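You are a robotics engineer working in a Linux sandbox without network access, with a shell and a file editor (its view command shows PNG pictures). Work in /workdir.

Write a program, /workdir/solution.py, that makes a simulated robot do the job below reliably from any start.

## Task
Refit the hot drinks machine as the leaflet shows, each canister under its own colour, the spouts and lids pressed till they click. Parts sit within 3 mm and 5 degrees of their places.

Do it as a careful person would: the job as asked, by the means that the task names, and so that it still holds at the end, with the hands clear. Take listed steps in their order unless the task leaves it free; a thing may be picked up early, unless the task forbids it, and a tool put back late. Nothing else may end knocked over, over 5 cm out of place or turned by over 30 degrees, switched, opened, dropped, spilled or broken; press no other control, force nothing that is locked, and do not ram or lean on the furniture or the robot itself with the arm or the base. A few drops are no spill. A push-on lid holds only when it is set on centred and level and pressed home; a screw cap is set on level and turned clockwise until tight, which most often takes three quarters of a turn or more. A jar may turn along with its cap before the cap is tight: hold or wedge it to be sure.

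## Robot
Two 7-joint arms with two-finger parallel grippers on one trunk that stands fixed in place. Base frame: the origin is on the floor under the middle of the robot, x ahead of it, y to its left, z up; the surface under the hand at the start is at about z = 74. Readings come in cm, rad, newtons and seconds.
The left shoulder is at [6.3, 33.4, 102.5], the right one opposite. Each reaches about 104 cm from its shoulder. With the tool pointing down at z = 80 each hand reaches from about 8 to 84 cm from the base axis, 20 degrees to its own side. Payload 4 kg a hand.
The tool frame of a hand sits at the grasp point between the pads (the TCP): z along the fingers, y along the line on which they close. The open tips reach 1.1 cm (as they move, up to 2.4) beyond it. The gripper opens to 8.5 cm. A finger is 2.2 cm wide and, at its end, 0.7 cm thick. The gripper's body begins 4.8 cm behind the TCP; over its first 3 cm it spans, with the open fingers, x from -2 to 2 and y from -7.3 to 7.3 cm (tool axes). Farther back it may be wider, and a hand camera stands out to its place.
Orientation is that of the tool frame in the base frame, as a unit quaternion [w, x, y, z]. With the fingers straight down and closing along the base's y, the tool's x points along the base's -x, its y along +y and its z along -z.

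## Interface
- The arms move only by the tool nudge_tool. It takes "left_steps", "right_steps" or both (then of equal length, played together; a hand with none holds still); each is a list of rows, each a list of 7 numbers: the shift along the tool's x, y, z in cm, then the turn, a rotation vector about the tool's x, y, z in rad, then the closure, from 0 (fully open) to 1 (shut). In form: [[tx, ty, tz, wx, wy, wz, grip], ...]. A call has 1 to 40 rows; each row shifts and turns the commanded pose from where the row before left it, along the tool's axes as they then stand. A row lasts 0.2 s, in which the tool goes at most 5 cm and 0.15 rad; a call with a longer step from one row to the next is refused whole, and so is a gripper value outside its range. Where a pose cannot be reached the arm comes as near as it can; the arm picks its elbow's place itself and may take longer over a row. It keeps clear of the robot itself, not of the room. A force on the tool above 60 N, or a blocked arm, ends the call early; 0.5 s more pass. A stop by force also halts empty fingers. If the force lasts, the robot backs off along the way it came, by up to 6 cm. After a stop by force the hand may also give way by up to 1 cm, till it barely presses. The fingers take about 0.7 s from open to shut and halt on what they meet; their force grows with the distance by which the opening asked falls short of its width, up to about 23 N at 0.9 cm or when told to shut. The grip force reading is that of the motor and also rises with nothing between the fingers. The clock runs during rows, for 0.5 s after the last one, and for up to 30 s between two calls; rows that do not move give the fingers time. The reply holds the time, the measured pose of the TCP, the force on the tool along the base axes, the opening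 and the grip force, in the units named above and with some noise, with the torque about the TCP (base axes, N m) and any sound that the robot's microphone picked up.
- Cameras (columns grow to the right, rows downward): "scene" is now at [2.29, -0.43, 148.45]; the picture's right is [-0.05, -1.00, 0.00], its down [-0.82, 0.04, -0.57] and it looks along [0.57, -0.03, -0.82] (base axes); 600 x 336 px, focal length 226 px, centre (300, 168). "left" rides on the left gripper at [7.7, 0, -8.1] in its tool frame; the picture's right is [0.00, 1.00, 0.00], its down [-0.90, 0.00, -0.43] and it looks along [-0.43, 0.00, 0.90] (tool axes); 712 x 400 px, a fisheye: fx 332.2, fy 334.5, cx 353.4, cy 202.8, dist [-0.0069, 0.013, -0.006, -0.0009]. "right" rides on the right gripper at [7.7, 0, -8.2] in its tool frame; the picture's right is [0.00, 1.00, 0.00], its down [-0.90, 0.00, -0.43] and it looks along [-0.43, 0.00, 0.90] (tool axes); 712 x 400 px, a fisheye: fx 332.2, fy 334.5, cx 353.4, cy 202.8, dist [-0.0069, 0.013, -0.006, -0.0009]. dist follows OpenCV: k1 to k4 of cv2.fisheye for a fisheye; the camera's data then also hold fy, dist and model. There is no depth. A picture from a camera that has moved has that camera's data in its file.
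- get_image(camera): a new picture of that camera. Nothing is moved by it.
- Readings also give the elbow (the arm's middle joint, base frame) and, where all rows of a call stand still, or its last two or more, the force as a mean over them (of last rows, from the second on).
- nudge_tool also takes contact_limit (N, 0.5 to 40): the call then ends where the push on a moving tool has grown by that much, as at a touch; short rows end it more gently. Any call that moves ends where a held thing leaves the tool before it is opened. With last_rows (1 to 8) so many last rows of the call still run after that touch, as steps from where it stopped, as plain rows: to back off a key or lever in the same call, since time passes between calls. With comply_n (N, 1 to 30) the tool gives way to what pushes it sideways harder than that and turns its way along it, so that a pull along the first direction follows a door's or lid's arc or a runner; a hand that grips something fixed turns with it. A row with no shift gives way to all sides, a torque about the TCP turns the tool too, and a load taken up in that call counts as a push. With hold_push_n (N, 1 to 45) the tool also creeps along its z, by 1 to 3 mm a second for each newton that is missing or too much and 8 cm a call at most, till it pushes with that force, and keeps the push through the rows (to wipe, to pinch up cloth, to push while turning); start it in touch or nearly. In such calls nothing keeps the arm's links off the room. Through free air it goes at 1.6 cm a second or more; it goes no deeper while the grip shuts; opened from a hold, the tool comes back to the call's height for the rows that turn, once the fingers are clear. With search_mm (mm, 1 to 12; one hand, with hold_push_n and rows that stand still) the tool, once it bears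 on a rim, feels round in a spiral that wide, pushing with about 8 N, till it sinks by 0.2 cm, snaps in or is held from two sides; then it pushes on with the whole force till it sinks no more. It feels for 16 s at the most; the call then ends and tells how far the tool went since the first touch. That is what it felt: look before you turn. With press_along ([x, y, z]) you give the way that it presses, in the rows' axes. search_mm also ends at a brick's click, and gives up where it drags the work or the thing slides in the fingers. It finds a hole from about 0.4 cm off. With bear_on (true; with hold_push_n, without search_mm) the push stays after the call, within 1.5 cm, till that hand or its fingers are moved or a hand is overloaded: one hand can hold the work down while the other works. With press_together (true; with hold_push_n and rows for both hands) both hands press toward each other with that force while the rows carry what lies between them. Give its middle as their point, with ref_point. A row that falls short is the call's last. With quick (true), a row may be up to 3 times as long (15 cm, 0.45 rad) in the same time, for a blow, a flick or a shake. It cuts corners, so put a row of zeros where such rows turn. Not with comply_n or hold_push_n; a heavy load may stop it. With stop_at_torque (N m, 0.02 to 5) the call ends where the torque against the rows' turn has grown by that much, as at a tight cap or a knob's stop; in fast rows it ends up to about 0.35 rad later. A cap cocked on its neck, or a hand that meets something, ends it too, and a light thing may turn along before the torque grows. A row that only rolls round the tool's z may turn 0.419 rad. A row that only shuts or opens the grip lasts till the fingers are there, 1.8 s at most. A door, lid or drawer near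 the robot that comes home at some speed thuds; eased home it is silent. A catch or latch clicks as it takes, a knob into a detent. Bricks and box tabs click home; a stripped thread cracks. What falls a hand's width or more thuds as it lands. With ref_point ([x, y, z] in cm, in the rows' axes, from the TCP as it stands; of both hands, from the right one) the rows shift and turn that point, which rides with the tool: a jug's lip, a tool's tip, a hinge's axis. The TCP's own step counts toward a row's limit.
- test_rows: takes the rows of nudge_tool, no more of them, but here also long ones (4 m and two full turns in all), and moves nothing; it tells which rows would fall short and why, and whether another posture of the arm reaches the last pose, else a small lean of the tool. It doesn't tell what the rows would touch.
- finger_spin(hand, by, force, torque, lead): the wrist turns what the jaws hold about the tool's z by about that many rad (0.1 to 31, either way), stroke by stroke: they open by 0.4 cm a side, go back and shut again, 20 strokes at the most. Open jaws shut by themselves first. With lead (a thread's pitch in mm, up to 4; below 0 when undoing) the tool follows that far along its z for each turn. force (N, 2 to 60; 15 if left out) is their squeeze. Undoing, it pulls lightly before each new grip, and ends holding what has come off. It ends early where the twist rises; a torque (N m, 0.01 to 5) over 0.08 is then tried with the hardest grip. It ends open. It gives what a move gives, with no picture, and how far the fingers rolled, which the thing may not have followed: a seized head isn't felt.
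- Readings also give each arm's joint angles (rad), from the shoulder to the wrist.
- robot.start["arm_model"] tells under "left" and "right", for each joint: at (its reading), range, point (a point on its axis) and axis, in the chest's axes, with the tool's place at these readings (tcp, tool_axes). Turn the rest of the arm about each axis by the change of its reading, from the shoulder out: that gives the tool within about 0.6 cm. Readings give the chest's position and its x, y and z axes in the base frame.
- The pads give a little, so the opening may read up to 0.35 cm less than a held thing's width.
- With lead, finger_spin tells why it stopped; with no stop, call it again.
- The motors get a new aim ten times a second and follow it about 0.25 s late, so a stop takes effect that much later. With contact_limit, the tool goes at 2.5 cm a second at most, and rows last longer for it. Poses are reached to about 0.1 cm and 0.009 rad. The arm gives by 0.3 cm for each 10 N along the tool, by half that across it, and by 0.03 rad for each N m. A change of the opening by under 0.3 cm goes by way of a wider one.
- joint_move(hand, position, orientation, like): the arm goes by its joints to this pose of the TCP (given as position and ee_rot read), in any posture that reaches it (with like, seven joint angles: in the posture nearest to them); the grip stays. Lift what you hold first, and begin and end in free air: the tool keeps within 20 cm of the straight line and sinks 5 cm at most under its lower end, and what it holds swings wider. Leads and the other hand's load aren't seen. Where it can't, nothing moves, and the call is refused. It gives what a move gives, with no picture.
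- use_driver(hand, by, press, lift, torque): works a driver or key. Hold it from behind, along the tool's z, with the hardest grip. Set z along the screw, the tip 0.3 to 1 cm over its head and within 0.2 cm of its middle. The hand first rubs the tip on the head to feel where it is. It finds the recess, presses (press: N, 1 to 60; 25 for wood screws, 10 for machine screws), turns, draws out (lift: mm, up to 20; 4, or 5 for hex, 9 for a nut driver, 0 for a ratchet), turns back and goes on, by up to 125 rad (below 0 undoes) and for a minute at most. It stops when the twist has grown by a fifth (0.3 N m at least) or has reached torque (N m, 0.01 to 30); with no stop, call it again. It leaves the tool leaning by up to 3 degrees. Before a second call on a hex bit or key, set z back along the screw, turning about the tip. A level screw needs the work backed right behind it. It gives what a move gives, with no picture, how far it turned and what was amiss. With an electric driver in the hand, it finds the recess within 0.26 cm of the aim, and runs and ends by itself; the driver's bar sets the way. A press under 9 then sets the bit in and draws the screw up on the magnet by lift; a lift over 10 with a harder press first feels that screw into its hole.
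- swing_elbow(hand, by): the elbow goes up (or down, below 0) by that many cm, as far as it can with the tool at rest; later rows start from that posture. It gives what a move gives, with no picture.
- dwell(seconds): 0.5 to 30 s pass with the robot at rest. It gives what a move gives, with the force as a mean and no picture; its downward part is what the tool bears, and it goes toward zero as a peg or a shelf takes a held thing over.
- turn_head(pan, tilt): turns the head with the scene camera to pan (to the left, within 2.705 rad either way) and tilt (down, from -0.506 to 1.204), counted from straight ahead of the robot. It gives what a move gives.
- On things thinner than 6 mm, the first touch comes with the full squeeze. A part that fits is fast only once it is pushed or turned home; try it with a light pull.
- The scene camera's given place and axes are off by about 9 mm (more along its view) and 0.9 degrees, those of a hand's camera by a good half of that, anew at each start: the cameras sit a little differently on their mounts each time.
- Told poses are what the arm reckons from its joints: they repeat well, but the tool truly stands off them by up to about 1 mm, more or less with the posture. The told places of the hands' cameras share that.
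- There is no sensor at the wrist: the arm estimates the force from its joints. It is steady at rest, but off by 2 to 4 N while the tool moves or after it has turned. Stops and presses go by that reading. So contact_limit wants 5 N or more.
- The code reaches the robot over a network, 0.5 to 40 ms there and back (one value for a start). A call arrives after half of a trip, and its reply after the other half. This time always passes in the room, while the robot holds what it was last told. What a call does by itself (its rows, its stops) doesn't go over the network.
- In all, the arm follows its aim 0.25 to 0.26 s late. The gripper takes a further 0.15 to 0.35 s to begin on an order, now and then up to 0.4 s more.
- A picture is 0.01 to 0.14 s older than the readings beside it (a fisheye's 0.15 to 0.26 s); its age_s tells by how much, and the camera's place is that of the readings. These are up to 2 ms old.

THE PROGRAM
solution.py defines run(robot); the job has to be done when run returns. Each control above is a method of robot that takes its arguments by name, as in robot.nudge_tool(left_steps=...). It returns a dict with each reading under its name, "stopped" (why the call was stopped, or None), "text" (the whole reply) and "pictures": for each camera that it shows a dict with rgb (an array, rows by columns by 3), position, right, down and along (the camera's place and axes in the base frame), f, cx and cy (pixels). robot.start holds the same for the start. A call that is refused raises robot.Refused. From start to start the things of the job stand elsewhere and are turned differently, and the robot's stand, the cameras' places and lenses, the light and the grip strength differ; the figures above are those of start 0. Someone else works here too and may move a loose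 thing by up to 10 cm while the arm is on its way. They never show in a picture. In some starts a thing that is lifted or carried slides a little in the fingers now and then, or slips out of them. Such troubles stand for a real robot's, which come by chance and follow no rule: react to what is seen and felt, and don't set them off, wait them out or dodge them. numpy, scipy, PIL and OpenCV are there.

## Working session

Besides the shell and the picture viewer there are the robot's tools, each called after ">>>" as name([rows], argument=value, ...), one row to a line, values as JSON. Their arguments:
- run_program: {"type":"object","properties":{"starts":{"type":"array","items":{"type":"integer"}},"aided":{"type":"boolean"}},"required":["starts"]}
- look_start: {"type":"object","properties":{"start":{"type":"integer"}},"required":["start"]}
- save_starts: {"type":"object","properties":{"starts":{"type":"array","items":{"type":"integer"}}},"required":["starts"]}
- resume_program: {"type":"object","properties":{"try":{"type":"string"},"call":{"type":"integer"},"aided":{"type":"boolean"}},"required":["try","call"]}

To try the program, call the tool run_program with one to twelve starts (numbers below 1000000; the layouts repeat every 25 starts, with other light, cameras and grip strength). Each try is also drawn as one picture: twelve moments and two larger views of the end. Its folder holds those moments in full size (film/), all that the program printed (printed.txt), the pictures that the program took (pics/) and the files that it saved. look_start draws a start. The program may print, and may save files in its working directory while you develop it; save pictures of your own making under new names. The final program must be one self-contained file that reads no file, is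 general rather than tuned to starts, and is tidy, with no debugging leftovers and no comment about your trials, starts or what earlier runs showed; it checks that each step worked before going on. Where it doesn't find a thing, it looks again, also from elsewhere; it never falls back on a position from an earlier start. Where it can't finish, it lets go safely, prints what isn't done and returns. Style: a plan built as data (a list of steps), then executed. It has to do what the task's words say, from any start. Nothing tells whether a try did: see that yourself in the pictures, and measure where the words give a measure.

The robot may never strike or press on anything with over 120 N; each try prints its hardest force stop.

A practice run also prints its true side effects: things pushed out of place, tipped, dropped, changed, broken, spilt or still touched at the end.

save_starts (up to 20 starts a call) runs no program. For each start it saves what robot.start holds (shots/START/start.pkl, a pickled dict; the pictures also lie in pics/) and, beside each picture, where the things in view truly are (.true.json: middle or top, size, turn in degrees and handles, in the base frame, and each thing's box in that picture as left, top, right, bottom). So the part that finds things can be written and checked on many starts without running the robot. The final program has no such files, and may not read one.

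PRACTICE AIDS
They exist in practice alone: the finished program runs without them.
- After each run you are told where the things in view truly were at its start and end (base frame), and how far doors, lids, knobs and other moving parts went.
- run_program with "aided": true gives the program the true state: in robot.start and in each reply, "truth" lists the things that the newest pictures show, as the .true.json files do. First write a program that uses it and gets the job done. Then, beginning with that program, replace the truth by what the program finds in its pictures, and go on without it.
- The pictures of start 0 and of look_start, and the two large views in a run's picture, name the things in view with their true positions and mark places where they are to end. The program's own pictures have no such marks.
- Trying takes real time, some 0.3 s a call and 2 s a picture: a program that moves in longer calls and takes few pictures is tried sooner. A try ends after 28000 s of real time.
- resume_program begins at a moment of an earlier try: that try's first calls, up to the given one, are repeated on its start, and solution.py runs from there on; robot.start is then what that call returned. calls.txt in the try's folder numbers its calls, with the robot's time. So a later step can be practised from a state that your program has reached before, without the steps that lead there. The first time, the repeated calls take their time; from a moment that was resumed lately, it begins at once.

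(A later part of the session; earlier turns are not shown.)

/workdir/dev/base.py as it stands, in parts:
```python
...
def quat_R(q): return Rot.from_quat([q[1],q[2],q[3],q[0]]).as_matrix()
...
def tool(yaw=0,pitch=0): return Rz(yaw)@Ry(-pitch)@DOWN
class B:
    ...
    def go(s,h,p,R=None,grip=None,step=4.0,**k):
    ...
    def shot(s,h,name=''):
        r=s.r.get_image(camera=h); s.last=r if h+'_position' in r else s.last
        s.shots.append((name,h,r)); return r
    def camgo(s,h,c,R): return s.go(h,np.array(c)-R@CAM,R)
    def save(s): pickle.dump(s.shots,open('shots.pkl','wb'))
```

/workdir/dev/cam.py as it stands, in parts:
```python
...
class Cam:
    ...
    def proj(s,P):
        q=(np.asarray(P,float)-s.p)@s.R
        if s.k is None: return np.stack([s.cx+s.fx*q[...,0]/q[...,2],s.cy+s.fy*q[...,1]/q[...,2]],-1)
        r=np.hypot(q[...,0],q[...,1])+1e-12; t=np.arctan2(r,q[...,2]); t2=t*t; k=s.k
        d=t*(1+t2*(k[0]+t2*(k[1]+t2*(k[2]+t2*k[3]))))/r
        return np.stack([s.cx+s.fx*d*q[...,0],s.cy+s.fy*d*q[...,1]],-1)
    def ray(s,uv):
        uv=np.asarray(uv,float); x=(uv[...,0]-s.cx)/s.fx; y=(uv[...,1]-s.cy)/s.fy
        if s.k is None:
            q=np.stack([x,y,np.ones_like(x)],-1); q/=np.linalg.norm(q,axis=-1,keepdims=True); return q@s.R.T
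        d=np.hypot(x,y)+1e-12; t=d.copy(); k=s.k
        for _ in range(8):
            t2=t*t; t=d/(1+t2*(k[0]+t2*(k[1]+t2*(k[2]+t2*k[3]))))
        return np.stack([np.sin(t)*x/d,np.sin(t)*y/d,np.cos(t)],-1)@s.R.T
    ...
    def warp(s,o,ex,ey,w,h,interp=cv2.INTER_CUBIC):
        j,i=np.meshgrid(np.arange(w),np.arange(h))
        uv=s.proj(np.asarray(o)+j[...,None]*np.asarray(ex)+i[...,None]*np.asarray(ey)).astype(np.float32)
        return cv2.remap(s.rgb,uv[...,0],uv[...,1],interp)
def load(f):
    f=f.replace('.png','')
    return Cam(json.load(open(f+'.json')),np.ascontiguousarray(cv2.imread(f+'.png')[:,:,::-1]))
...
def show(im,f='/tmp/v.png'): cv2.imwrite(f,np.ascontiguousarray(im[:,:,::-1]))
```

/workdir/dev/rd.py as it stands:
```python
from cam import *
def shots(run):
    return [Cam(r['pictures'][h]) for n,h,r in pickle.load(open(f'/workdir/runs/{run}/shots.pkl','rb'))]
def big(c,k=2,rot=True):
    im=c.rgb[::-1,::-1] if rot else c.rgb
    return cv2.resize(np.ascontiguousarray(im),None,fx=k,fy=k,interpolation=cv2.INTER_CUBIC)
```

View /tmp/v.png

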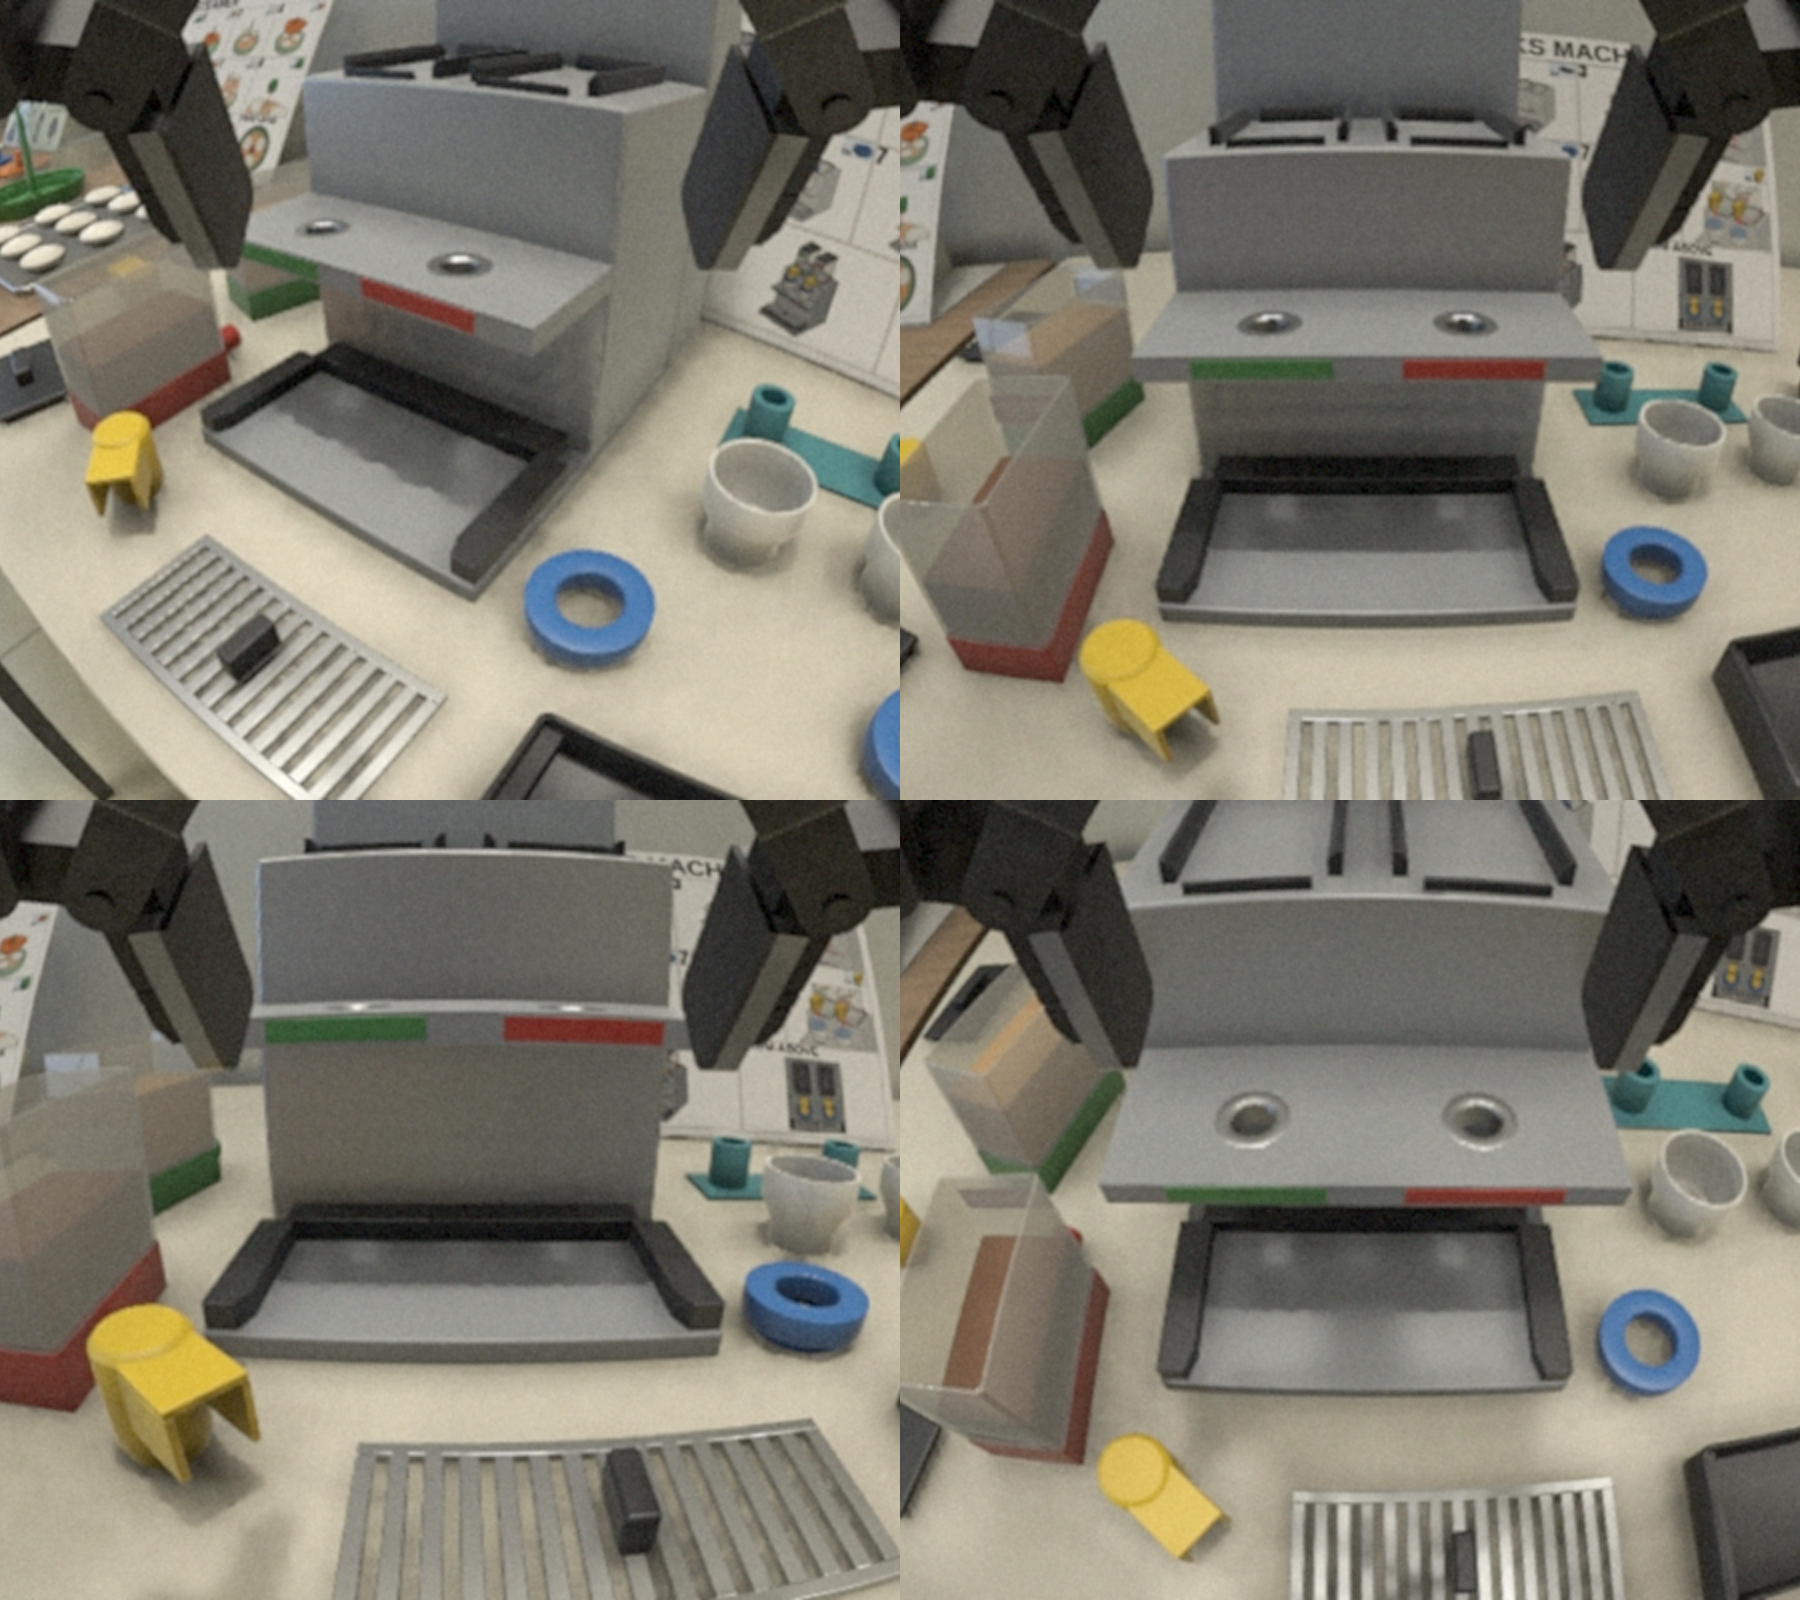

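View /tmp/v2.png

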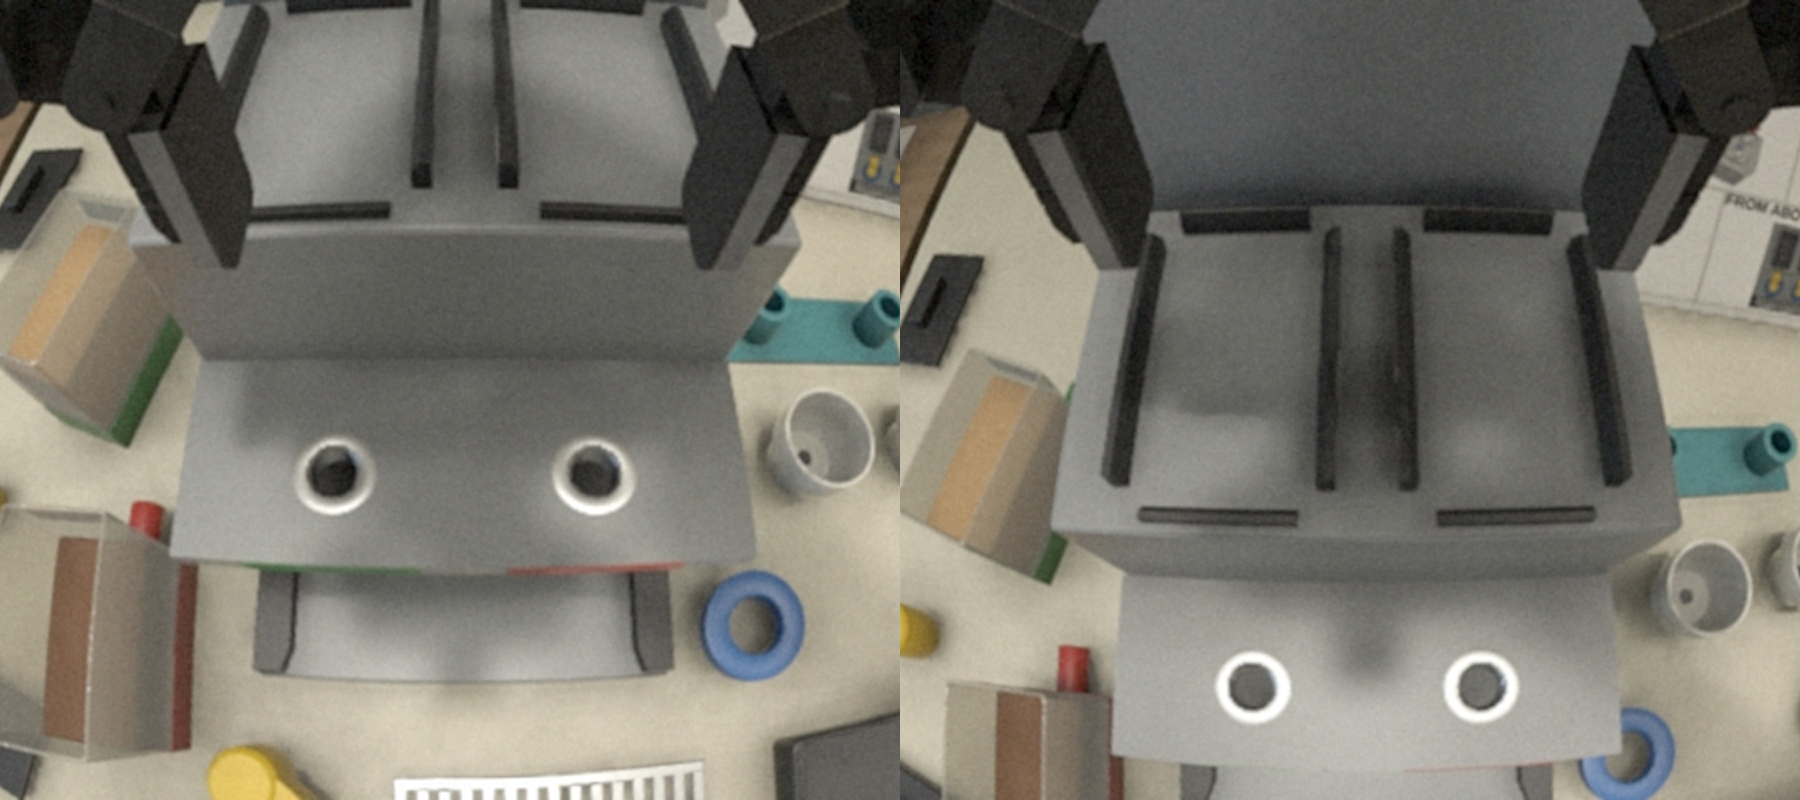

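```bash
cd /workdir/dev; python3 -c "
from rd import *
from base import *
ims=[]
for s in range(25):
    d=pickle.load(open(f'../shots/{s}/start.pkl','rb'))
    o=[]
    for h in ['left','right']:
        c=Cam(d['pictures'][h]); R=quat_R(d[h+'_ee_rot']); p=np.array(d[h+'_position'])
        Rc=R.T@c.R
        if s==0 and h=='left': R0=Rc; print(Rc)
        o+=[np.round(R.T@(c.p-p),2),np.round(np.degrees(Rot.from_matrix(R0.T@Rc).as_rotvec()),2)]
        if s<6: ims.append(cv2.resize(c.rgb[220:400,130:580],None,fx=2,fy=2))
    if s<10: print(s,*o)
show(np.vstack([np.hstack(ims[2*i:2*i+2]) for i in range(4)]))
"
```

```text
[[ 7.36504495e-04 -9.02592590e-01 -4.30495149e-01]
 [ 9.99997991e-01  1.46738847e-03 -1.36575511e-03]
 [ 1.86442406e-03 -4.30493278e-01  9.02591857e-01]]
0 [ 7.69 -0.05 -8.09] [0. 0. 0.] [ 7.69  0.05 -8.15] [ 0.04  0.01 -0.06]
1 [ 7.75 -0.12 -8.07] [0.02 0.05 0.16] [ 7.65  0.08 -8.15] [0.02 0.   0.12]
2 [ 7.57  0.05 -8.1 ] [-0.01  0.07  0.16] [ 7.8  -0.05 -8.14] [0.01 0.13 0.11]
3 [ 7.84  0.02 -8.09] [0.11 0.06 0.09] [ 7.62 -0.01 -8.14] [0.08 0.04 0.  ]
4 [ 7.69 -0.1  -8.14] [0.13 0.07 0.07] [ 7.69  0.04 -8.12] [0.09 0.03 0.1 ]
5 [ 7.75 -0.02 -8.11] [-0.05  0.04  0.15] [ 7.66  0.07 -8.14] [-0.09  0.06  0.19]
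6 [ 7.63  0.01 -8.11] [0.04 0.11 0.09] [ 7.76  0.02 -8.11] [0.01 0.1  0.07]
7 [ 7.62  0.11 -8.08] [0.01 0.09 0.08] [ 7.75 -0.05 -8.15] [-0.    0.13  0.12]
8 [ 7.74 -0.11 -8.09] [0.01 0.07 0.11] [ 7.67  0.08 -8.11] [-0.03  0.06  0.07]
9 [ 7.73 -0.11 -8.1 ] [-0.02  0.04  0.07] [ 7.65  0.05 -8.11] [ 0.01 -0.    0.05]
```

View /tmp/v.png

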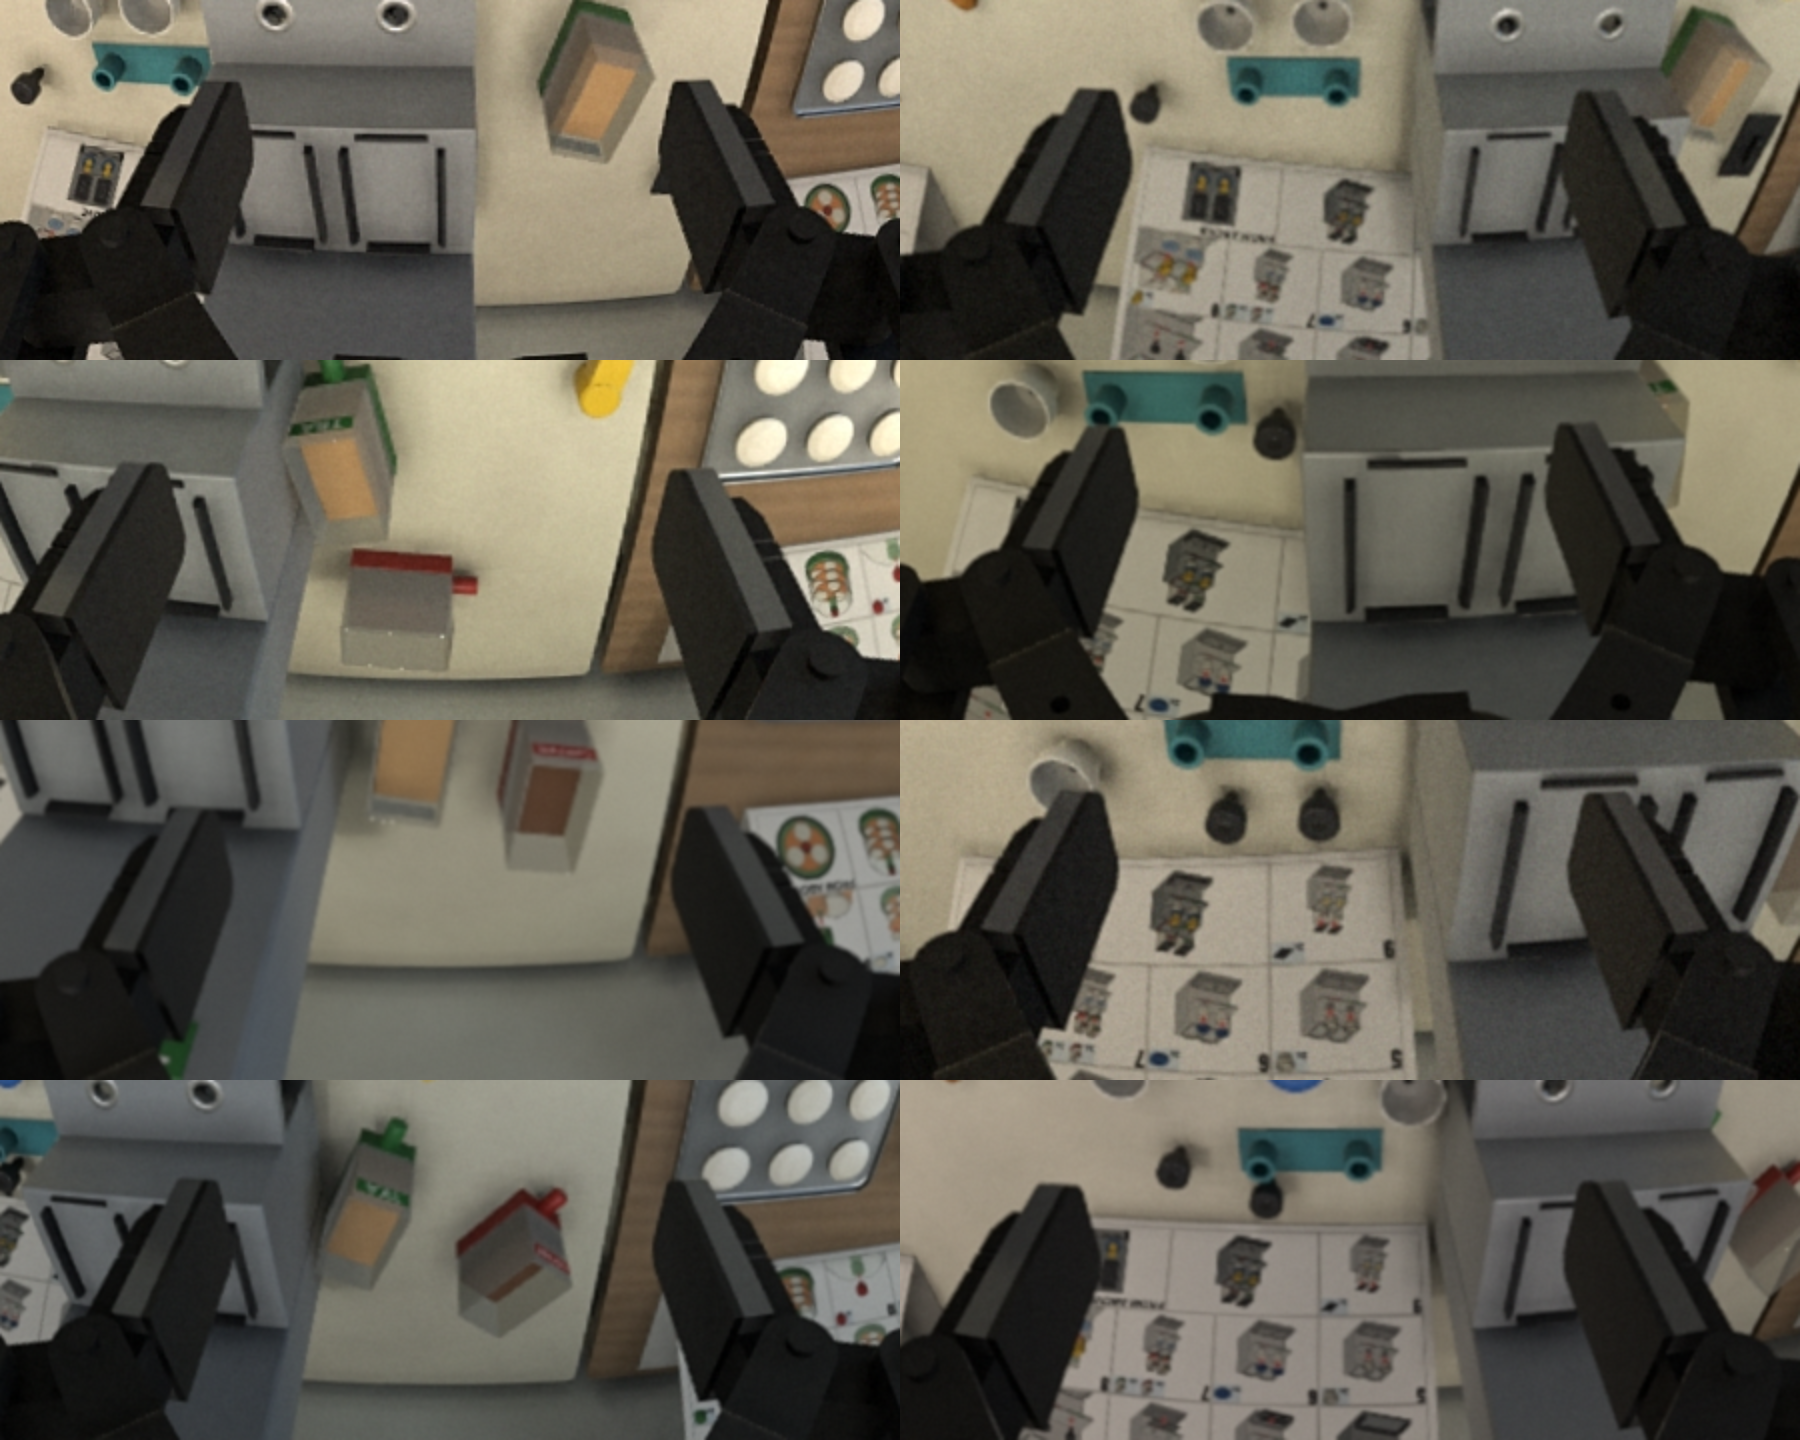

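```bash
cd /workdir/dev; python3 - <<'E'
import json,glob
for s in range(25):
    th={}
    for f in glob.glob(f'../shots/{s}/pics/*.true.json'):
        for t in json.load(open(f))['things']:
            if t['name']=='whipper spout' and (t['tilt'] or t['foot_top_z'][0]!=74): th[tuple(t['centre'])]=t
    for t in th.values(): print(s,t)
E
sed -i "s/r=s.r.get_image(camera=h); s.last=r if h+'_position' in r else s.last/r=s.r.get_image(camera=h); r['pose']=s.pose(h); r['last']={k:v for k,v in s.last.items() if k!='pictures'}/" base.py
cd ..; cat dev/base.py > solution.py; cat >> solution.py <<'E'
def run(robot):
    b=B(robot)
    b.go('left',[35,35,117],tool())
    AX=np.array([-0.4305,0,0.9026])
    def view(h,tgt,d,yaw,pitch,name=''):
        R=tool(yaw,pitch); c=np.array(tgt)-d*(R@AX)
        b.camgo(h,c,R); b.last=robot.dwell(seconds=0.5); b.shot(h,name)
    h='right'
    M=[56,0,85]
    for yaw,pitch,d in [(0,0,30),(40,0,28),(80,0,30),(60,25,26),(20,25,24),(-20,25,24),(-55,20,28),(-70,0,30),(-30,-10,26),(0,-15,26)]:
        view(h,M,d,yaw,pitch,'mach')
    for yaw,pitch,d in [(0,10,22),(35,20,22),(-35,20,22)]:
        view(h,[62,0,94],d,yaw,pitch,'deck')
    view(h,[68,0,108],30,0,40,'tower')
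    view(h,[68,0,108],30,40,35,'tower')
    b.go(h,[40,-20,105],tool())
    for yaw,pitch in [(0,-20),(60,15),(-60,15)]: view(h,[37.2,-23.9,75],20,yaw,pitch,'tray')
    for yaw,pitch in [(0,-20),(70,20)]: view(h,[36.8,-4.3,75],18,yaw,pitch,'grille')
    b.go(h,[45,-20,92],tool())
    for yaw,pitch in [(0,-20),(0,15),(60,25)]: view(h,[47,-14.6,75],17,yaw,pitch,'trap')
    b.go(h,[45,-30,92],tool())
    for yaw,pitch in [(0,-20),(0,20),(70,35)]: view(h,[56.7,-28.2,77],17,yaw,pitch,'funnel')
    b.go(h,[45,-40,92],tool())
    for yaw,pitch in [(0,-20),(0,40),(60,45)]: view(h,[47.1,-38.9,77],17,yaw,pitch,'spout')
    b.go(h,[35,-35,112],tool())
    h='left'
    for yaw,pitch,d in [(0,0,30),(-40,0,28),(-80,0,30),(-50,25,28),(20,15,28),(60,0,30)]:
        view(h,M,d,yaw,pitch,'mach')
    b.go(h,[40,20,105],tool())
    for yaw,pitch in [(0,-20),(0,25),(-90,20),(-140,10)]: view(h,[46.9,16.7,80],22,yaw,pitch,'can')
    b.go(h,[40,20,100],tool())
    for yaw,pitch in [(0,-20),(0,30),(50,35)]: view(h,[39.2,8.8,77],17,yaw,pitch,'chute')
    b.go(h,[35,25,95],tool())
    for yaw,pitch in [(0,-20),(-10,35),(-90,30)]: view(h,[40.1,27.9,75],18,yaw,pitch,'lid')
    b.save()
E
```

```text
4 {'name': 'whipper spout', 'centre': [75.0, -11.5, 76.8], 'size': [3.2, 3.2, 4.6], 'yaw': 25.0, 'tilt': 4, 'foot_top_z': [74.4, 79.3], 'box': [157, 286, 176, 308]}
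5 {'name': 'whipper spout', 'centre': [65.0, -27.0, 76.9], 'size': [3.2, 3.2, 4.6], 'yaw': -90.0, 'tilt': 0, 'foot_top_z': [74.6, 79.2], 'box': [143, 259, 162, 278]}
8 {'name': 'whipper spout', 'centre': [74.5, -27.1, 75.6], 'size': [3.2, 3.2, 4.6], 'yaw': -71.0, 'tilt': 90, 'foot_top_z': [73.3, 77.8], 'box': [165, 283, 180, 303]}
9 {'name': 'whipper spout', 'centre': [68.6, -30.4, 76.7], 'size': [3.2, 3.2, 4.6], 'yaw': -124.0, 'tilt': 0, 'foot_top_z': [74.4, 79.0], 'box': [160, 265, 180, 289]}
13 {'name': 'whipper spout', 'centre': [70.6, -8.9, 76.9], 'size': [3.2, 3.2, 4.6], 'yaw': -96.0, 'tilt': 0, 'foot_top_z': [74.6, 79.2]}
14 {'name': 'whipper spout', 'centre': [72.9, -20.0, 76.7], 'size': [3.2, 3.2, 4.6], 'yaw': 21.0, 'tilt': 0, 'foot_top_z': [74.4, 79.0]}
17 {'name': 'whipper spout', 'centre': [63.1, -11.1, 75.6], 'size': [3.2, 3.2, 4.6], 'yaw': -175.0, 'tilt': 90, 'foot_top_z': [73.3, 77.8]}
18 {'name': 'whipper spout', 'centre': [79.3, 8.2, 76.3], 'size': [3.2, 3.2, 4.6], 'yaw': 141.0, 'tilt': 180, 'foot_top_z': [74.0, 78.6]}
22 {'name': 'whipper spout', 'centre': [75.5, 1.0, 75.6], 'size': [3.2, 3.2, 4.6], 'yaw': -2.0, 'tilt': 90, 'foot_top_z': [73.5, 77.7]}
```

>>> run_program(starts=[0], aided=true)

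```text
start 0: the program ran to its end; ended at 170 s after 144 calls; force stops 1, the hardest at 62 N; side effects: none; picture: runs/006_start0/film.png
truly, at the start (base frame, cm): mixing funnel middle [56.1, -19.3, 76.2], turned -81.0 degrees; steam trap middle [47.0, -14.6, 74.9], turned -129.0 degrees; tea canister middle [63.7, 20.4, 79.2], turned 73.0 degrees; powder chute middle [39.2, 8.8, 76.2], turned 141.0 degrees; mixing funnel middle [56.7, -28.2, 76.2], turned -84.0 degrees; steam trap middle [47.2, -30.9, 74.9], turned -86.0 degrees; coffee canister middle [46.9, 16.7, 79.2], turned 92.0 degrees; powder chute middle [52.6, 30.2, 76.2], turned -3.0 degrees; drip tray middle [37.2, -23.9, 75.3], turned -88.0 degrees; drip grille middle [36.8, -4.3, 75.0], turned 91.0 degrees; whipper spout middle [66.8, -37.8, 76.3], turned 114.0 degrees; canister lid middle [40.1, 27.9, 75.2], turned -16.0 degrees; whipper spout middle [47.1, -38.9, 76.3], turned -94.0 degrees; canister lid middle [77.2, 34.3, 75.2], turned 82.0 degrees
truly, at the end (base frame, cm): mixing funnel middle [56.1, -19.3, 76.2], turned -81.0 degrees; steam trap middle [47.0, -14.6, 74.9], turned -129.0 degrees; tea canister middle [63.7, 20.4, 79.2], turned 73.0 degrees; powder chute middle [39.2, 8.8, 76.2], turned 141.0 degrees; mixing funnel middle [56.7, -28.2, 76.2], turned -84.0 degrees; steam trap middle [47.2, -30.9, 74.9], turned -86.0 degrees; coffee canister middle [47.5, 19.6, 79.2], turned 111.0 degrees; powder chute middle [52.6, 30.2, 76.2], turned -3.0 degrees; drip tray middle [37.2, -23.9, 75.3], turned -88.0 degrees; drip grille middle [36.8, -4.3, 75.0], turned 91.0 degrees; whipper spout middle [66.8, -37.8, 76.3], turned 114.0 degrees; canister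 lid middle [40.1, 27.9, 75.2], turned -16.0 degrees; whipper spout middle [47.1, -38.9, 76.3], turned -94.0 degrees; canister lid middle [77.2, 34.3, 75.2], turned 82.0 degrees; idli middle [51.2, 50.7, 75.5], turned -90.0 degrees; idli middle [59.0, 50.7, 75.5], turned -90.0 degrees
rr [-0.28  0.96  0.17] [ -2.58   3.51 -18.8 ] None [1.1, 2.8, 0.7] 8.53 []
go right [ 45 -40  92] err [ 0.07 -0.03  0.06] [0.11 0.11 0.  ] None [1.4, -0.9, 0.6] 8.53 []
go right [ 49.94 -38.9   83.68] err [-0.04  0.05 -0.14] [-0.23  0.15  0.04] None [0.0, -1.7, 2.3] 8.53 []
go right [ 42.74 -38.9   82.79] err [ 1.07 -0.03  0.15] [0.36 8.2  0.01] None [0.1, 0.4, -1.9] 8.53 []
go right [ 44.67 -43.1   82.39] err [-0.02 -0.02  0.07] [-0.14 -0.04 -0.03] None [2.7, 0.6, 0.4] 8.53 []
go right [ 35 -35 112] err [ 0.04 -0.12 -0.02] [0.   0.11 0.34] None [1.0, -2.1, -0.1] 8.53 []
go left [ 50.78   0.   103.98] err [-0.02 -0.04 -0.04] [0.11 0.   0.11] None [-0.8, 0.5, 0.8] 8.53 []
go left [ 52.66   2.8  102.17] err [-0.    0.    0.05] [-0.21  0.44 -0.13] None [1.0, 0.3, 0.7] 8.53 []
go left [ 55.09   5.14 103.98] err [-1.01 -0.85 -0.8 ] [-0.07 -0.09 14.65] None [1.3, 1.7, 0.3] 8.53 []
go left [48.8   8.58 98.72] err [-0.08 -0.05 -0.02] [-0.34 -0.43  0.31] None [0.1, 1.4, -0.5] 8.53 []
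go left [ 47.87  -2.96 100.46] err [ 0.01 -0.01 -0.02] [ 0.01  0.19 -0.02] None [-0.8, 1.3, 0.4] 8.53 []
go left [ 53.39  -4.52 103.98] err [-0.01 -0.06 -0.03] [-0.04 -0.16  0.26] None [-2.2, 0.0, 1.2] 8.53 []
go left [ 40  20 105] err [-0.01  0.09  0.16] [ 0.    0.   -0.11] None [0.7, -0.6, 0.2] 8.53 []
go left [49.26 16.7  91.65] err [ 0.02  0.02 -0.15] [ 0.23  0.39 -0.04] None [0.4, -1.4, 1.4] 8.53 []
go left [40.33 16.7  89.91] err [-0.04 -0.05  0.01] [-0.02 -0.29  0.11] None [-0.6, 0.0, 0.6] 8.53 []
go left [46.9  22.39 90.44] err [-0.87 -0.75 -0.1 ] [-0.7  -0.37 10.53] None [0.0, 1.7, -0.6] 8.53 []
go left [49.8  19.13 91.27] err [-3.88  2.51 -0.89] [-10.24   3.02  60.51] None [0.3, 1.9, -1.0] 8.53 []
go left [ 40  20 100] err [0.03 0.01 0.03] [ 0.11  0.23 -0.34] None [-0.4, 0.8, 0.0] 8.53 []
go left [42.04  8.8  83.68] err [-0.09 -0.38  0.62] [0.85 0.28 0.2 ] None [-2.5, -3.1, 12.7] 8.4 []
go left [35.91  8.8  83.46] err [ 0.12  0.35 -0.42] [-0.69 -0.13 -0.07] None [0.5, 0.5, -1.2] 8.53 []
go left [36.73  5.86 83.15] err [-0.01 -0.01 -0.07] [ 0.02 -0.15 -0.29] None [-1.9, 1.1, 0.1] 8.53 []
go left [35 25 95] err [-0.07  0.03  0.01] [-0.23  0.11 -0.23] None [-0.6, 0.0, -0.7] 8.53 []
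go left [42.84 27.9  82.67] err [ 0.02  0.04 -0.05] [0.25 0.15 0.07] None [0.4, -0.4, 1.6] 8.53 []
go left [35.46 28.72 81.65] err [ 2.26 -0.23  0.38] [ 1.25 15.55  3.03] None [-1.1, 0.7, 0.1] 8.53 []
go left [40.1  32.02 82.03] err [-0.7  -1.06  0.08] [ 2.03  2.08 20.37] None [0.4, 2.3, 0.3] 8.53 []
```

```bash
cd /workdir/dev; grep -n "" ../runs/006_start0/printed.txt | awk '{print}' | sed -n 1,34p | cut -c1-170; python3 - <<'E'
from rd import *
from base import *
D=pickle.load(open('../runs/006_start0/shots.pkl','rb'))
for i,(n,h,r) in enumerate(D):
    c=Cam(r['pictures'][h]); p,R=r['pose']
    Rc=R.T@c.R
    if i==0: R0=Rc
    if i%3==0: print(i,n,h,np.round(R.T@(c.p-p),2),np.round(np.degrees(Rot.from_matrix(R0.T@Rc).as_rotvec()),2),r['last'][h+'_joint angles'])
E
```

```text
1:go left [ 35  35 117] err [ 0.03 -0.01  0.  ] [0.   0.   0.11] None [0.5, -0.8, 0.9] 8.53 []
2:go right [ 50.78   0.   103.98] err [-0.05  0.01 -0.04] [-0.23  0.11  0.  ] None [0.8, 1.6, -0.5] 8.53 []
3:go right [ 52.66  -2.8  102.17] err [ 0.06 -0.02  0.07] [-0.04  0.11 -0.01] None [1.2, 1.8, -0.4] 8.53 []
4:go right [ 55.09  -5.14 103.98] err [-0.99  0.77 -0.69] [  0.07  -0.09 -14.91] None [1.2, 1.6, 1.8] 8.53 []
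5:go right [51.17 -8.37 97.45] err [0.   0.11 0.02] [ 0.42 -0.42  0.3 ] None [-0.9, -0.9, 0.1] 8.53 []
6:go right [48.37 -2.78 96.18] err [-0.   -0.01 -0.01] [ 0.13  0.05 -0.39] None [-0.6, 0.2, -1.5] 8.53 []
7:go right [48.37  2.78 96.18] err [ 0.03  0.   -0.05] [-0.29 -0.17 -0.11] None [-0.2, -0.7, -1.9] 8.53 []
8:go right [50.28  8.16 99.65] err [-0.07  0.01 -0.03] [-0.28  0.31  0.39] None [2.2, -0.4, -0.2] 8.53 []
9:go right [ 54.22   4.9  103.98] err [0.02 0.02 0.06] [ 0.48  0.08 -0.3 ] None [-0.8, -1.6, 0.3] 8.53 []
10:go right [ 55.33   0.39 100.74] err [-0.05  0.02 -0.07] [0.19 0.05 0.07] None [2.0, 0.0, 1.5] 8.53 []
11:go right [ 56.6    0.   100.75] err [ 0.05  0.04 -0.02] [0.   0.17 0.  ] None [1.3, -1.4, 2.3] 8.53 []
12:go right [ 58.21   0.   105.27] err [-0.02 -0.01 -0.08] [-0.12  0.02  0.1 ] None [2.0, 1.6, -1.6] 8.53 []
13:go right [ 57.34  -3.26 104.44] err [0.02 0.02 0.09] [-0.13  0.05 -0.17] None [1.0, 2.7, 3.1] 8.53 []
14:go right [ 57.34   3.26 104.44] err [-0.    0.04 -0.01] [ 0.08  0.04 -0.21] None [1.1, 0.4, 0.4] 8.53 []
15:go right [ 51.81   0.   119.19] err [-0.05 -0.06 -0.04] [ 0.04 -0.24 -0.11] None [-0.9, 1.2, -0.8] 8.53 []
16:go right [ 56.39  -9.74 120.55] err [ 0.04 -0.03  0.05] [-0.06  0.04  0.2 ] None [-0.4, 0.4, -1.1] 8.53 []
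17:go right [ 40 -20 105] err [-0.03  0.07 -0.08] [ 0.23 -0.23  0.  ] None [1.3, -1.8, 2.6] 8.53 []
18:go right [ 39.75 -23.9   84.66] err [-0.04 -0.09 -0.  ] [-0.15  0.28 -0.21] None [0.4, -1.3, 2.6] 8.53 []
19:go right [ 35.47 -26.89  84.38] err [-0.01  0.02  0.06] [ 0.13 -0.06  0.06] None [0.9, 1.5, 1.3] 8.53 []
20:go right [ 35.47 -20.91  84.38] err [-0.08 -0.01 -0.04] [-0.12  0.21  0.06] None [1.7, -1.5, 1.0] 8.53 []
21:go right [39.54 -4.3  82.67] err [-0.    0.08 -0.03] [0.15 0.17 0.21] None [1.1, -1.9, 3.2] 8.53 []
22:go right [35.83 -6.96 82.64] err [ 0.03 -0.01  0.1 ] [-0.31  0.1   0.09] None [1.0, 0.1, 1.3] 8.53 []
23:go right [ 45 -20  92] err [-0.08  0.02 -0.07] [ 0.23 -0.23 -0.11] None [-0.2, -0.7, 0.2] 8.53 []
24:go right [ 49.84 -14.6   81.68] err [-0.89 -1.07  1.98] [ 3.19 -1.11  2.23] None [-23.3, -25.8, 45.5] 8.53 []
25:go right [ 45.49 -14.6   82.1 ] err [ 3.85 -0.95  1.31] [ 4.51 27.4   2.11] stopped in row 2 (right hand): the force on the tool passed its limit at 62 N (the readings
26:go right [ 45.64 -16.95  81.73] err [-0.05  0.01 -0.01] [-0.3  -0.44  0.52] None [0.7, 1.0, 1.6] 8.53 []
27:go right [ 45 -30  92] err [ 0.04 -0.03 -0.03] [ 0.23  0.   -0.23] None [0.7, -0.4, -0.9] 8.53 []
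28:go right [ 59.54 -28.2   83.68] err [ 0.03  0.05 -0.14] [0.04 0.62 0.23] None [1.1, -2.6, 2.6] 8.53 []
29:go right [ 54.58 -28.2   83.94] err [-0.04  0.    0.02] [-0.05 -0.15 -0.36] None [2.1, 1.1, 1.0] 8.53 []
30:go right [ 55.39 -31.81  83.15] err [-0.28  0.96  0.17] [ -2.58   3.51 -18.8 ] None [1.1, 2.8, 0.7] 8.53 []
31:go right [ 45 -40  92] err [ 0.07 -0.03  0.06] [0.11 0.11 0.  ] None [1.4, -0.9, 0.6] 8.53 []
32:go right [ 49.94 -38.9   83.68] err [-0.04  0.05 -0.14] [-0.23  0.15  0.04] None [0.0, -1.7, 2.3] 8.53 []
33:go right [ 42.74 -38.9   82.79] err [ 1.07 -0.03  0.15] [0.36 8.2  0.01] None [0.1, 0.4, -1.9] 8.53 []
34:go right [ 44.67 -43.1   82.39] err [-0.02 -0.02  0.07] [-0.14 -0.04 -0.03] None [2.7, 0.6, 0.4] 8.53 []
0 mach right [ 7.69  0.07 -8.15] [0. 0. 0.] [0.62, 0.614, -0.028, 1.019, 0.016, 1.51, 2.499]
3 mach right [ 7.68  0.03 -8.09] [0.07 0.12 0.03] [-0.377, 1.302, -1.993, 1.765, 1.396, 1.513, 2.712]
6 mach right [ 7.73  0.03 -8.18] [-0.    0.06  0.07] [0.62, 1.019, -1.079, 0.757, 1.141, 1.885, 0.977]
9 mach right [ 7.64  0.06 -8.12] [ 0.08 -0.05  0.03] [0.461, 1.105, -0.536, 0.215, 0.332, 2.068, 2.505]
12 deck right [ 7.72  0.03 -8.17] [0.04 0.05 0.01] [0.672, 0.77, -0.291, 0.806, 0.548, 1.559, 1.651]
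15 tray right [ 7.68  0.06 -8.16] [ 0.08 -0.05  0.11] [-0.379, 0.848, -0.958, 1.768, 0.532, 1.222, 2.354]
18 grille right [ 7.7   0.04 -8.15] [ 0.   -0.13  0.01] [0.007, 1.127, -1.183, 1.508, 0.728, 1.346, 1.892]
21 trap right [ 7.66  0.05 -8.15] [ 0.03 -0.   -0.01] [-0.279, 1.114, -1.227, 1.503, 0.843, 1.356, 2.147]
24 funnel right [ 7.68  0.04 -8.14] [0.05 0.05 0.01] [-0.586, 0.852, -1.126, 2.007, 1.393, 0.833, 1.813]
27 spout right [ 7.68  0.02 -8.15] [ 0.    0.13 -0.08] [-1.126, 1.145, -1.506, 2.532, 1.969, 1.129, 1.539]
30 mach left [ 7.64 -0.07 -8.06] [-0.1   0.11 -0.01] [0.323, 0.677, -0.531, 1.049, 0.319, 1.494, 3.061]
33 mach left [ 7.74 -0.05 -8.09] [-0.07  0.01  0.01] [0.25, 0.977, -1.499, 1.278, 1.234, 1.754, 1.293]
36 can left [ 7.69 -0.07 -8.1 ] [0.02 0.09 0.06] [-0.337, 0.771, -1.529, 2.292, 1.396, 1.182, 1.169]
39 chute left [ 7.65 -0.07 -8.12] [ 0.03 -0.07  0.12] [-0.12, 1.368, -1.588, 1.491, 1.025, 1.672, 1.737]
42 lid left [ 7.68 -0.11 -8.1 ] [-0.06  0.01  0.05] [-0.571, 1.393, -1.611, 1.695, 1.073, 1.737, 1.981]
```

```bash
cd /workdir/dev; cat > ba.py <<'E'
from rd import *
from base import *
from scipy.optimize import least_squares
import itertools, copy
def corr(c,x):
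    d=copy.copy(c); d.p=c.p+c.R@x[:3]; d.R=c.R@Rot.from_rotvec(x[3:6]).as_matrix()
    if len(x)>6: d.cx=c.cx+x[6]; d.cy=c.cy+x[7]; d.fx=c.fx*(1+x[8]); d.fy=c.fy*(1+x[8])
    return d
def matches(C):
    sift=cv2.SIFT_create(contrastThreshold=0.015)
    mask=np.full((400,712),255,np.uint8); mask[255:,:270]=0; mask[255:,450:]=0
    F=[]
    for c in C:
        g=cv2.cvtColor(c.rgb,cv2.COLOR_RGB2GRAY); k,d=sift.detectAndCompute(g,mask); F.append((np.array([q.pt for q in k])-0.25,d))
    bf=cv2.BFMatcher(); M=[]
    for i,j in itertools.combinations(range(len(C)),2):
        if np.linalg.norm(C[i].p-C[j].p)<3: continue
        m=[a for a,b in bf.knnMatch(F[i][1],F[j][1],k=2) if a.distance<0.7*b.distance]
        if len(m)<8: continue
        a=F[i][0][[q.queryIdx for q in m]]; b=F[j][0][[q.trainIdx for q in m]]
        e=epi(C[i],C[j],a,b); ok=(abs(e)<15)&(np.linalg.norm(a-b,axis=1)>5)
        if ok.sum()>=6: M.append((i,j,a[ok],b[ok]))
    return M
def epi(A,B,a,b):
    ra=A.ray(a); rb=B.ray(b); t=B.p-A.p; t=t/np.linalg.norm(t)
    na=np.cross(t,ra); nb=np.cross(t,rb)
    return (na*rb).sum(1)/np.sqrt((na**2).sum(1)+(nb**2).sum(1))*333
def solve(C,M,n=6):
    def f(x):
        D=[corr(c,x) for c in C]
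        return np.concatenate([epi(D[i],D[j],a,b) for i,j,a,b in M])
    x=np.zeros(n)
    for sc in (3,1,0.4):
        r=least_squares(f,x,loss='cauchy',f_scale=sc,x_scale=[1,1,1,.02,.02,.02,3,3,.01][:n]); x=r.x
    cov=np.linalg.inv(r.jac.T@r.jac)*0.3**2
    print(len(r.fun),np.median(abs(r.fun)),np.round(x,4),np.round(np.sqrt(np.diag(cov)),4))
    return x
if __name__=='__main__':
    D=pickle.load(open('../runs/006_start0/shots.pkl','rb'))
    X={}
    for h in ['right','left']:
        C=[Cam(r['pictures'][h]) for n,hh,r in D if hh==h]
        if h=='right': C+=shots('005_start0')
        M=matches(C); X[h]=solve(C,M); solve(C,M,9)
    pickle.dump(X,open('cal0.pkl','wb'))
E
time python3 ba.py
```

```text
14097 0.3475183818155248 [ 6.95e-02 -7.89e-02 -4.36e-01 -1.00e-03 -5.00e-03 -1.00e-04] [0.0033 0.0046 0.0036 0.0001 0.0001 0.    ]
14097 0.3405879299954955 [ 7.490e-02 -9.660e-02 -4.587e-01  1.800e-03 -7.800e-03  1.000e-04
 -8.198e-01 -9.014e-01  1.100e-03] [3.800e-03 5.000e-03 6.200e-03 3.000e-04 4.000e-04 1.000e-04 1.325e-01
 8.600e-02 1.000e-04]
661 1.0571443823291349 [-0.1292 -0.1275 -1.1665 -0.0062 -0.0059  0.0041] [0.0266 0.0306 0.0226 0.0006 0.0006 0.0007]
661 1.035904834764141 [-1.2590e-01 -1.0520e-01 -1.1363e+00 -8.5000e-03 -5.0000e-03  4.1000e-03
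  3.3130e-01  8.9820e-01 -9.0000e-04] [2.530e-02 3.470e-02 6.170e-02 2.000e-03 3.000e-03 7.000e-04 9.235e-01
 7.661e-01 1.500e-03]
real	1m5.979s
user	1m26.582s
sys	0m3.926s
```

```bash
cd /workdir/dev; cat >> rd.py <<'E'
from scipy.spatial.transform import Rotation as Rot
import copy
def corr(c,x):
    d=copy.copy(c); d.p=c.p+c.R@x[:3]; d.R=c.R@Rot.from_rotvec(x[3:6]).as_matrix(); return d
def shots0(run):
    X=pickle.load(open('/workdir/dev/cal0.pkl','rb')); out=[]
    for n,h,r in pickle.load(open(f'/workdir/runs/{run}/shots.pkl','rb')):
        c=corr(Cam(r['pictures'][h]),X[h]); c.name=n; c.hand=h; out.append(c)
    return out
def look(c,P,half,n=440,gamma=0.7,grid=False):
    """pinhole view of the neighbourhood of P, upright"""
    P=np.array(P,float); z=P-c.p; z/=np.linalg.norm(z); x=-c.R[:,0]; x=x-z*(x@z); x/=np.linalg.norm(x); y=np.cross(z,x)
    s=2*half/n; o=P-half*x-half*y
    im=c.warp(o,x*s,y*s,n,n); im=(255*(im/255.)**gamma).astype(np.uint8)
    def pr(Q):
        Q=np.asarray(Q,float)-c.p; Q=c.p+Q*(((P-c.p)@z)/(Q@z))[...,None]-o
        return np.stack([Q@x,Q@y],-1)/s
    def back(u,v): return c.proj(o+x*s*u+y*s*v)
    return im,pr,back
def sheet(ims,k):
    ims=list(ims)
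    while len(ims)%k: ims.append(ims[0]*0)
    return np.vstack([np.hstack(ims[i:i+k]) for i in range(0,len(ims),k)])
E
python3 - <<'E'
from rd import *
S=shots0('006_start0')
T={'tray':([37.2,-23.9,75],10),'grille':([36.8,-4.3,75],9),'trap':([47,-14.6,75],4),'funnel':([56.7,-28.2,76.2],4),'spout':([47.1,-38.9,76.3],3.5),'can':([46.9,16.7,80],9),'chute':([39.2,8.8,76.2],4.5),'lid':([40.1,27.9,75],6.5)}
ims=[look(c,*T[c.name],n=360)[0] for c in S if c.name in T]
print([(i,c.name) for i,c in enumerate(S)])
show(sheet(ims,5))
E
```

```text
[(0, 'mach'), (1, 'mach'), (2, 'mach'), (3, 'mach'), (4, 'mach'), (5, 'mach'), (6, 'mach'), (7, 'mach'), (8, 'mach'), (9, 'mach'), (10, 'deck'), (11, 'deck'), (12, 'deck'), (13, 'tower'), (14, 'tower'), (15, 'tray'), (16, 'tray'), (17, 'tray'), (18, 'grille'), (19, 'grille'), (20, 'trap'), (21, 'trap'), (22, 'trap'), (23, 'funnel'), (24, 'funnel'), (25, 'funnel'), (26, 'spout'), (27, 'spout'), (28, 'spout'), (29, 'mach'), (30, 'mach'), (31, 'mach'), (32, 'mach'), (33, 'mach'), (34, 'mach'), (35, 'can'), (36, 'can'), (37, 'can'), (38, 'can'), (39, 'chute'), (40, 'chute'), (41, 'chute'), (42, 'lid'), (43, 'lid'), (44, 'lid')]
```

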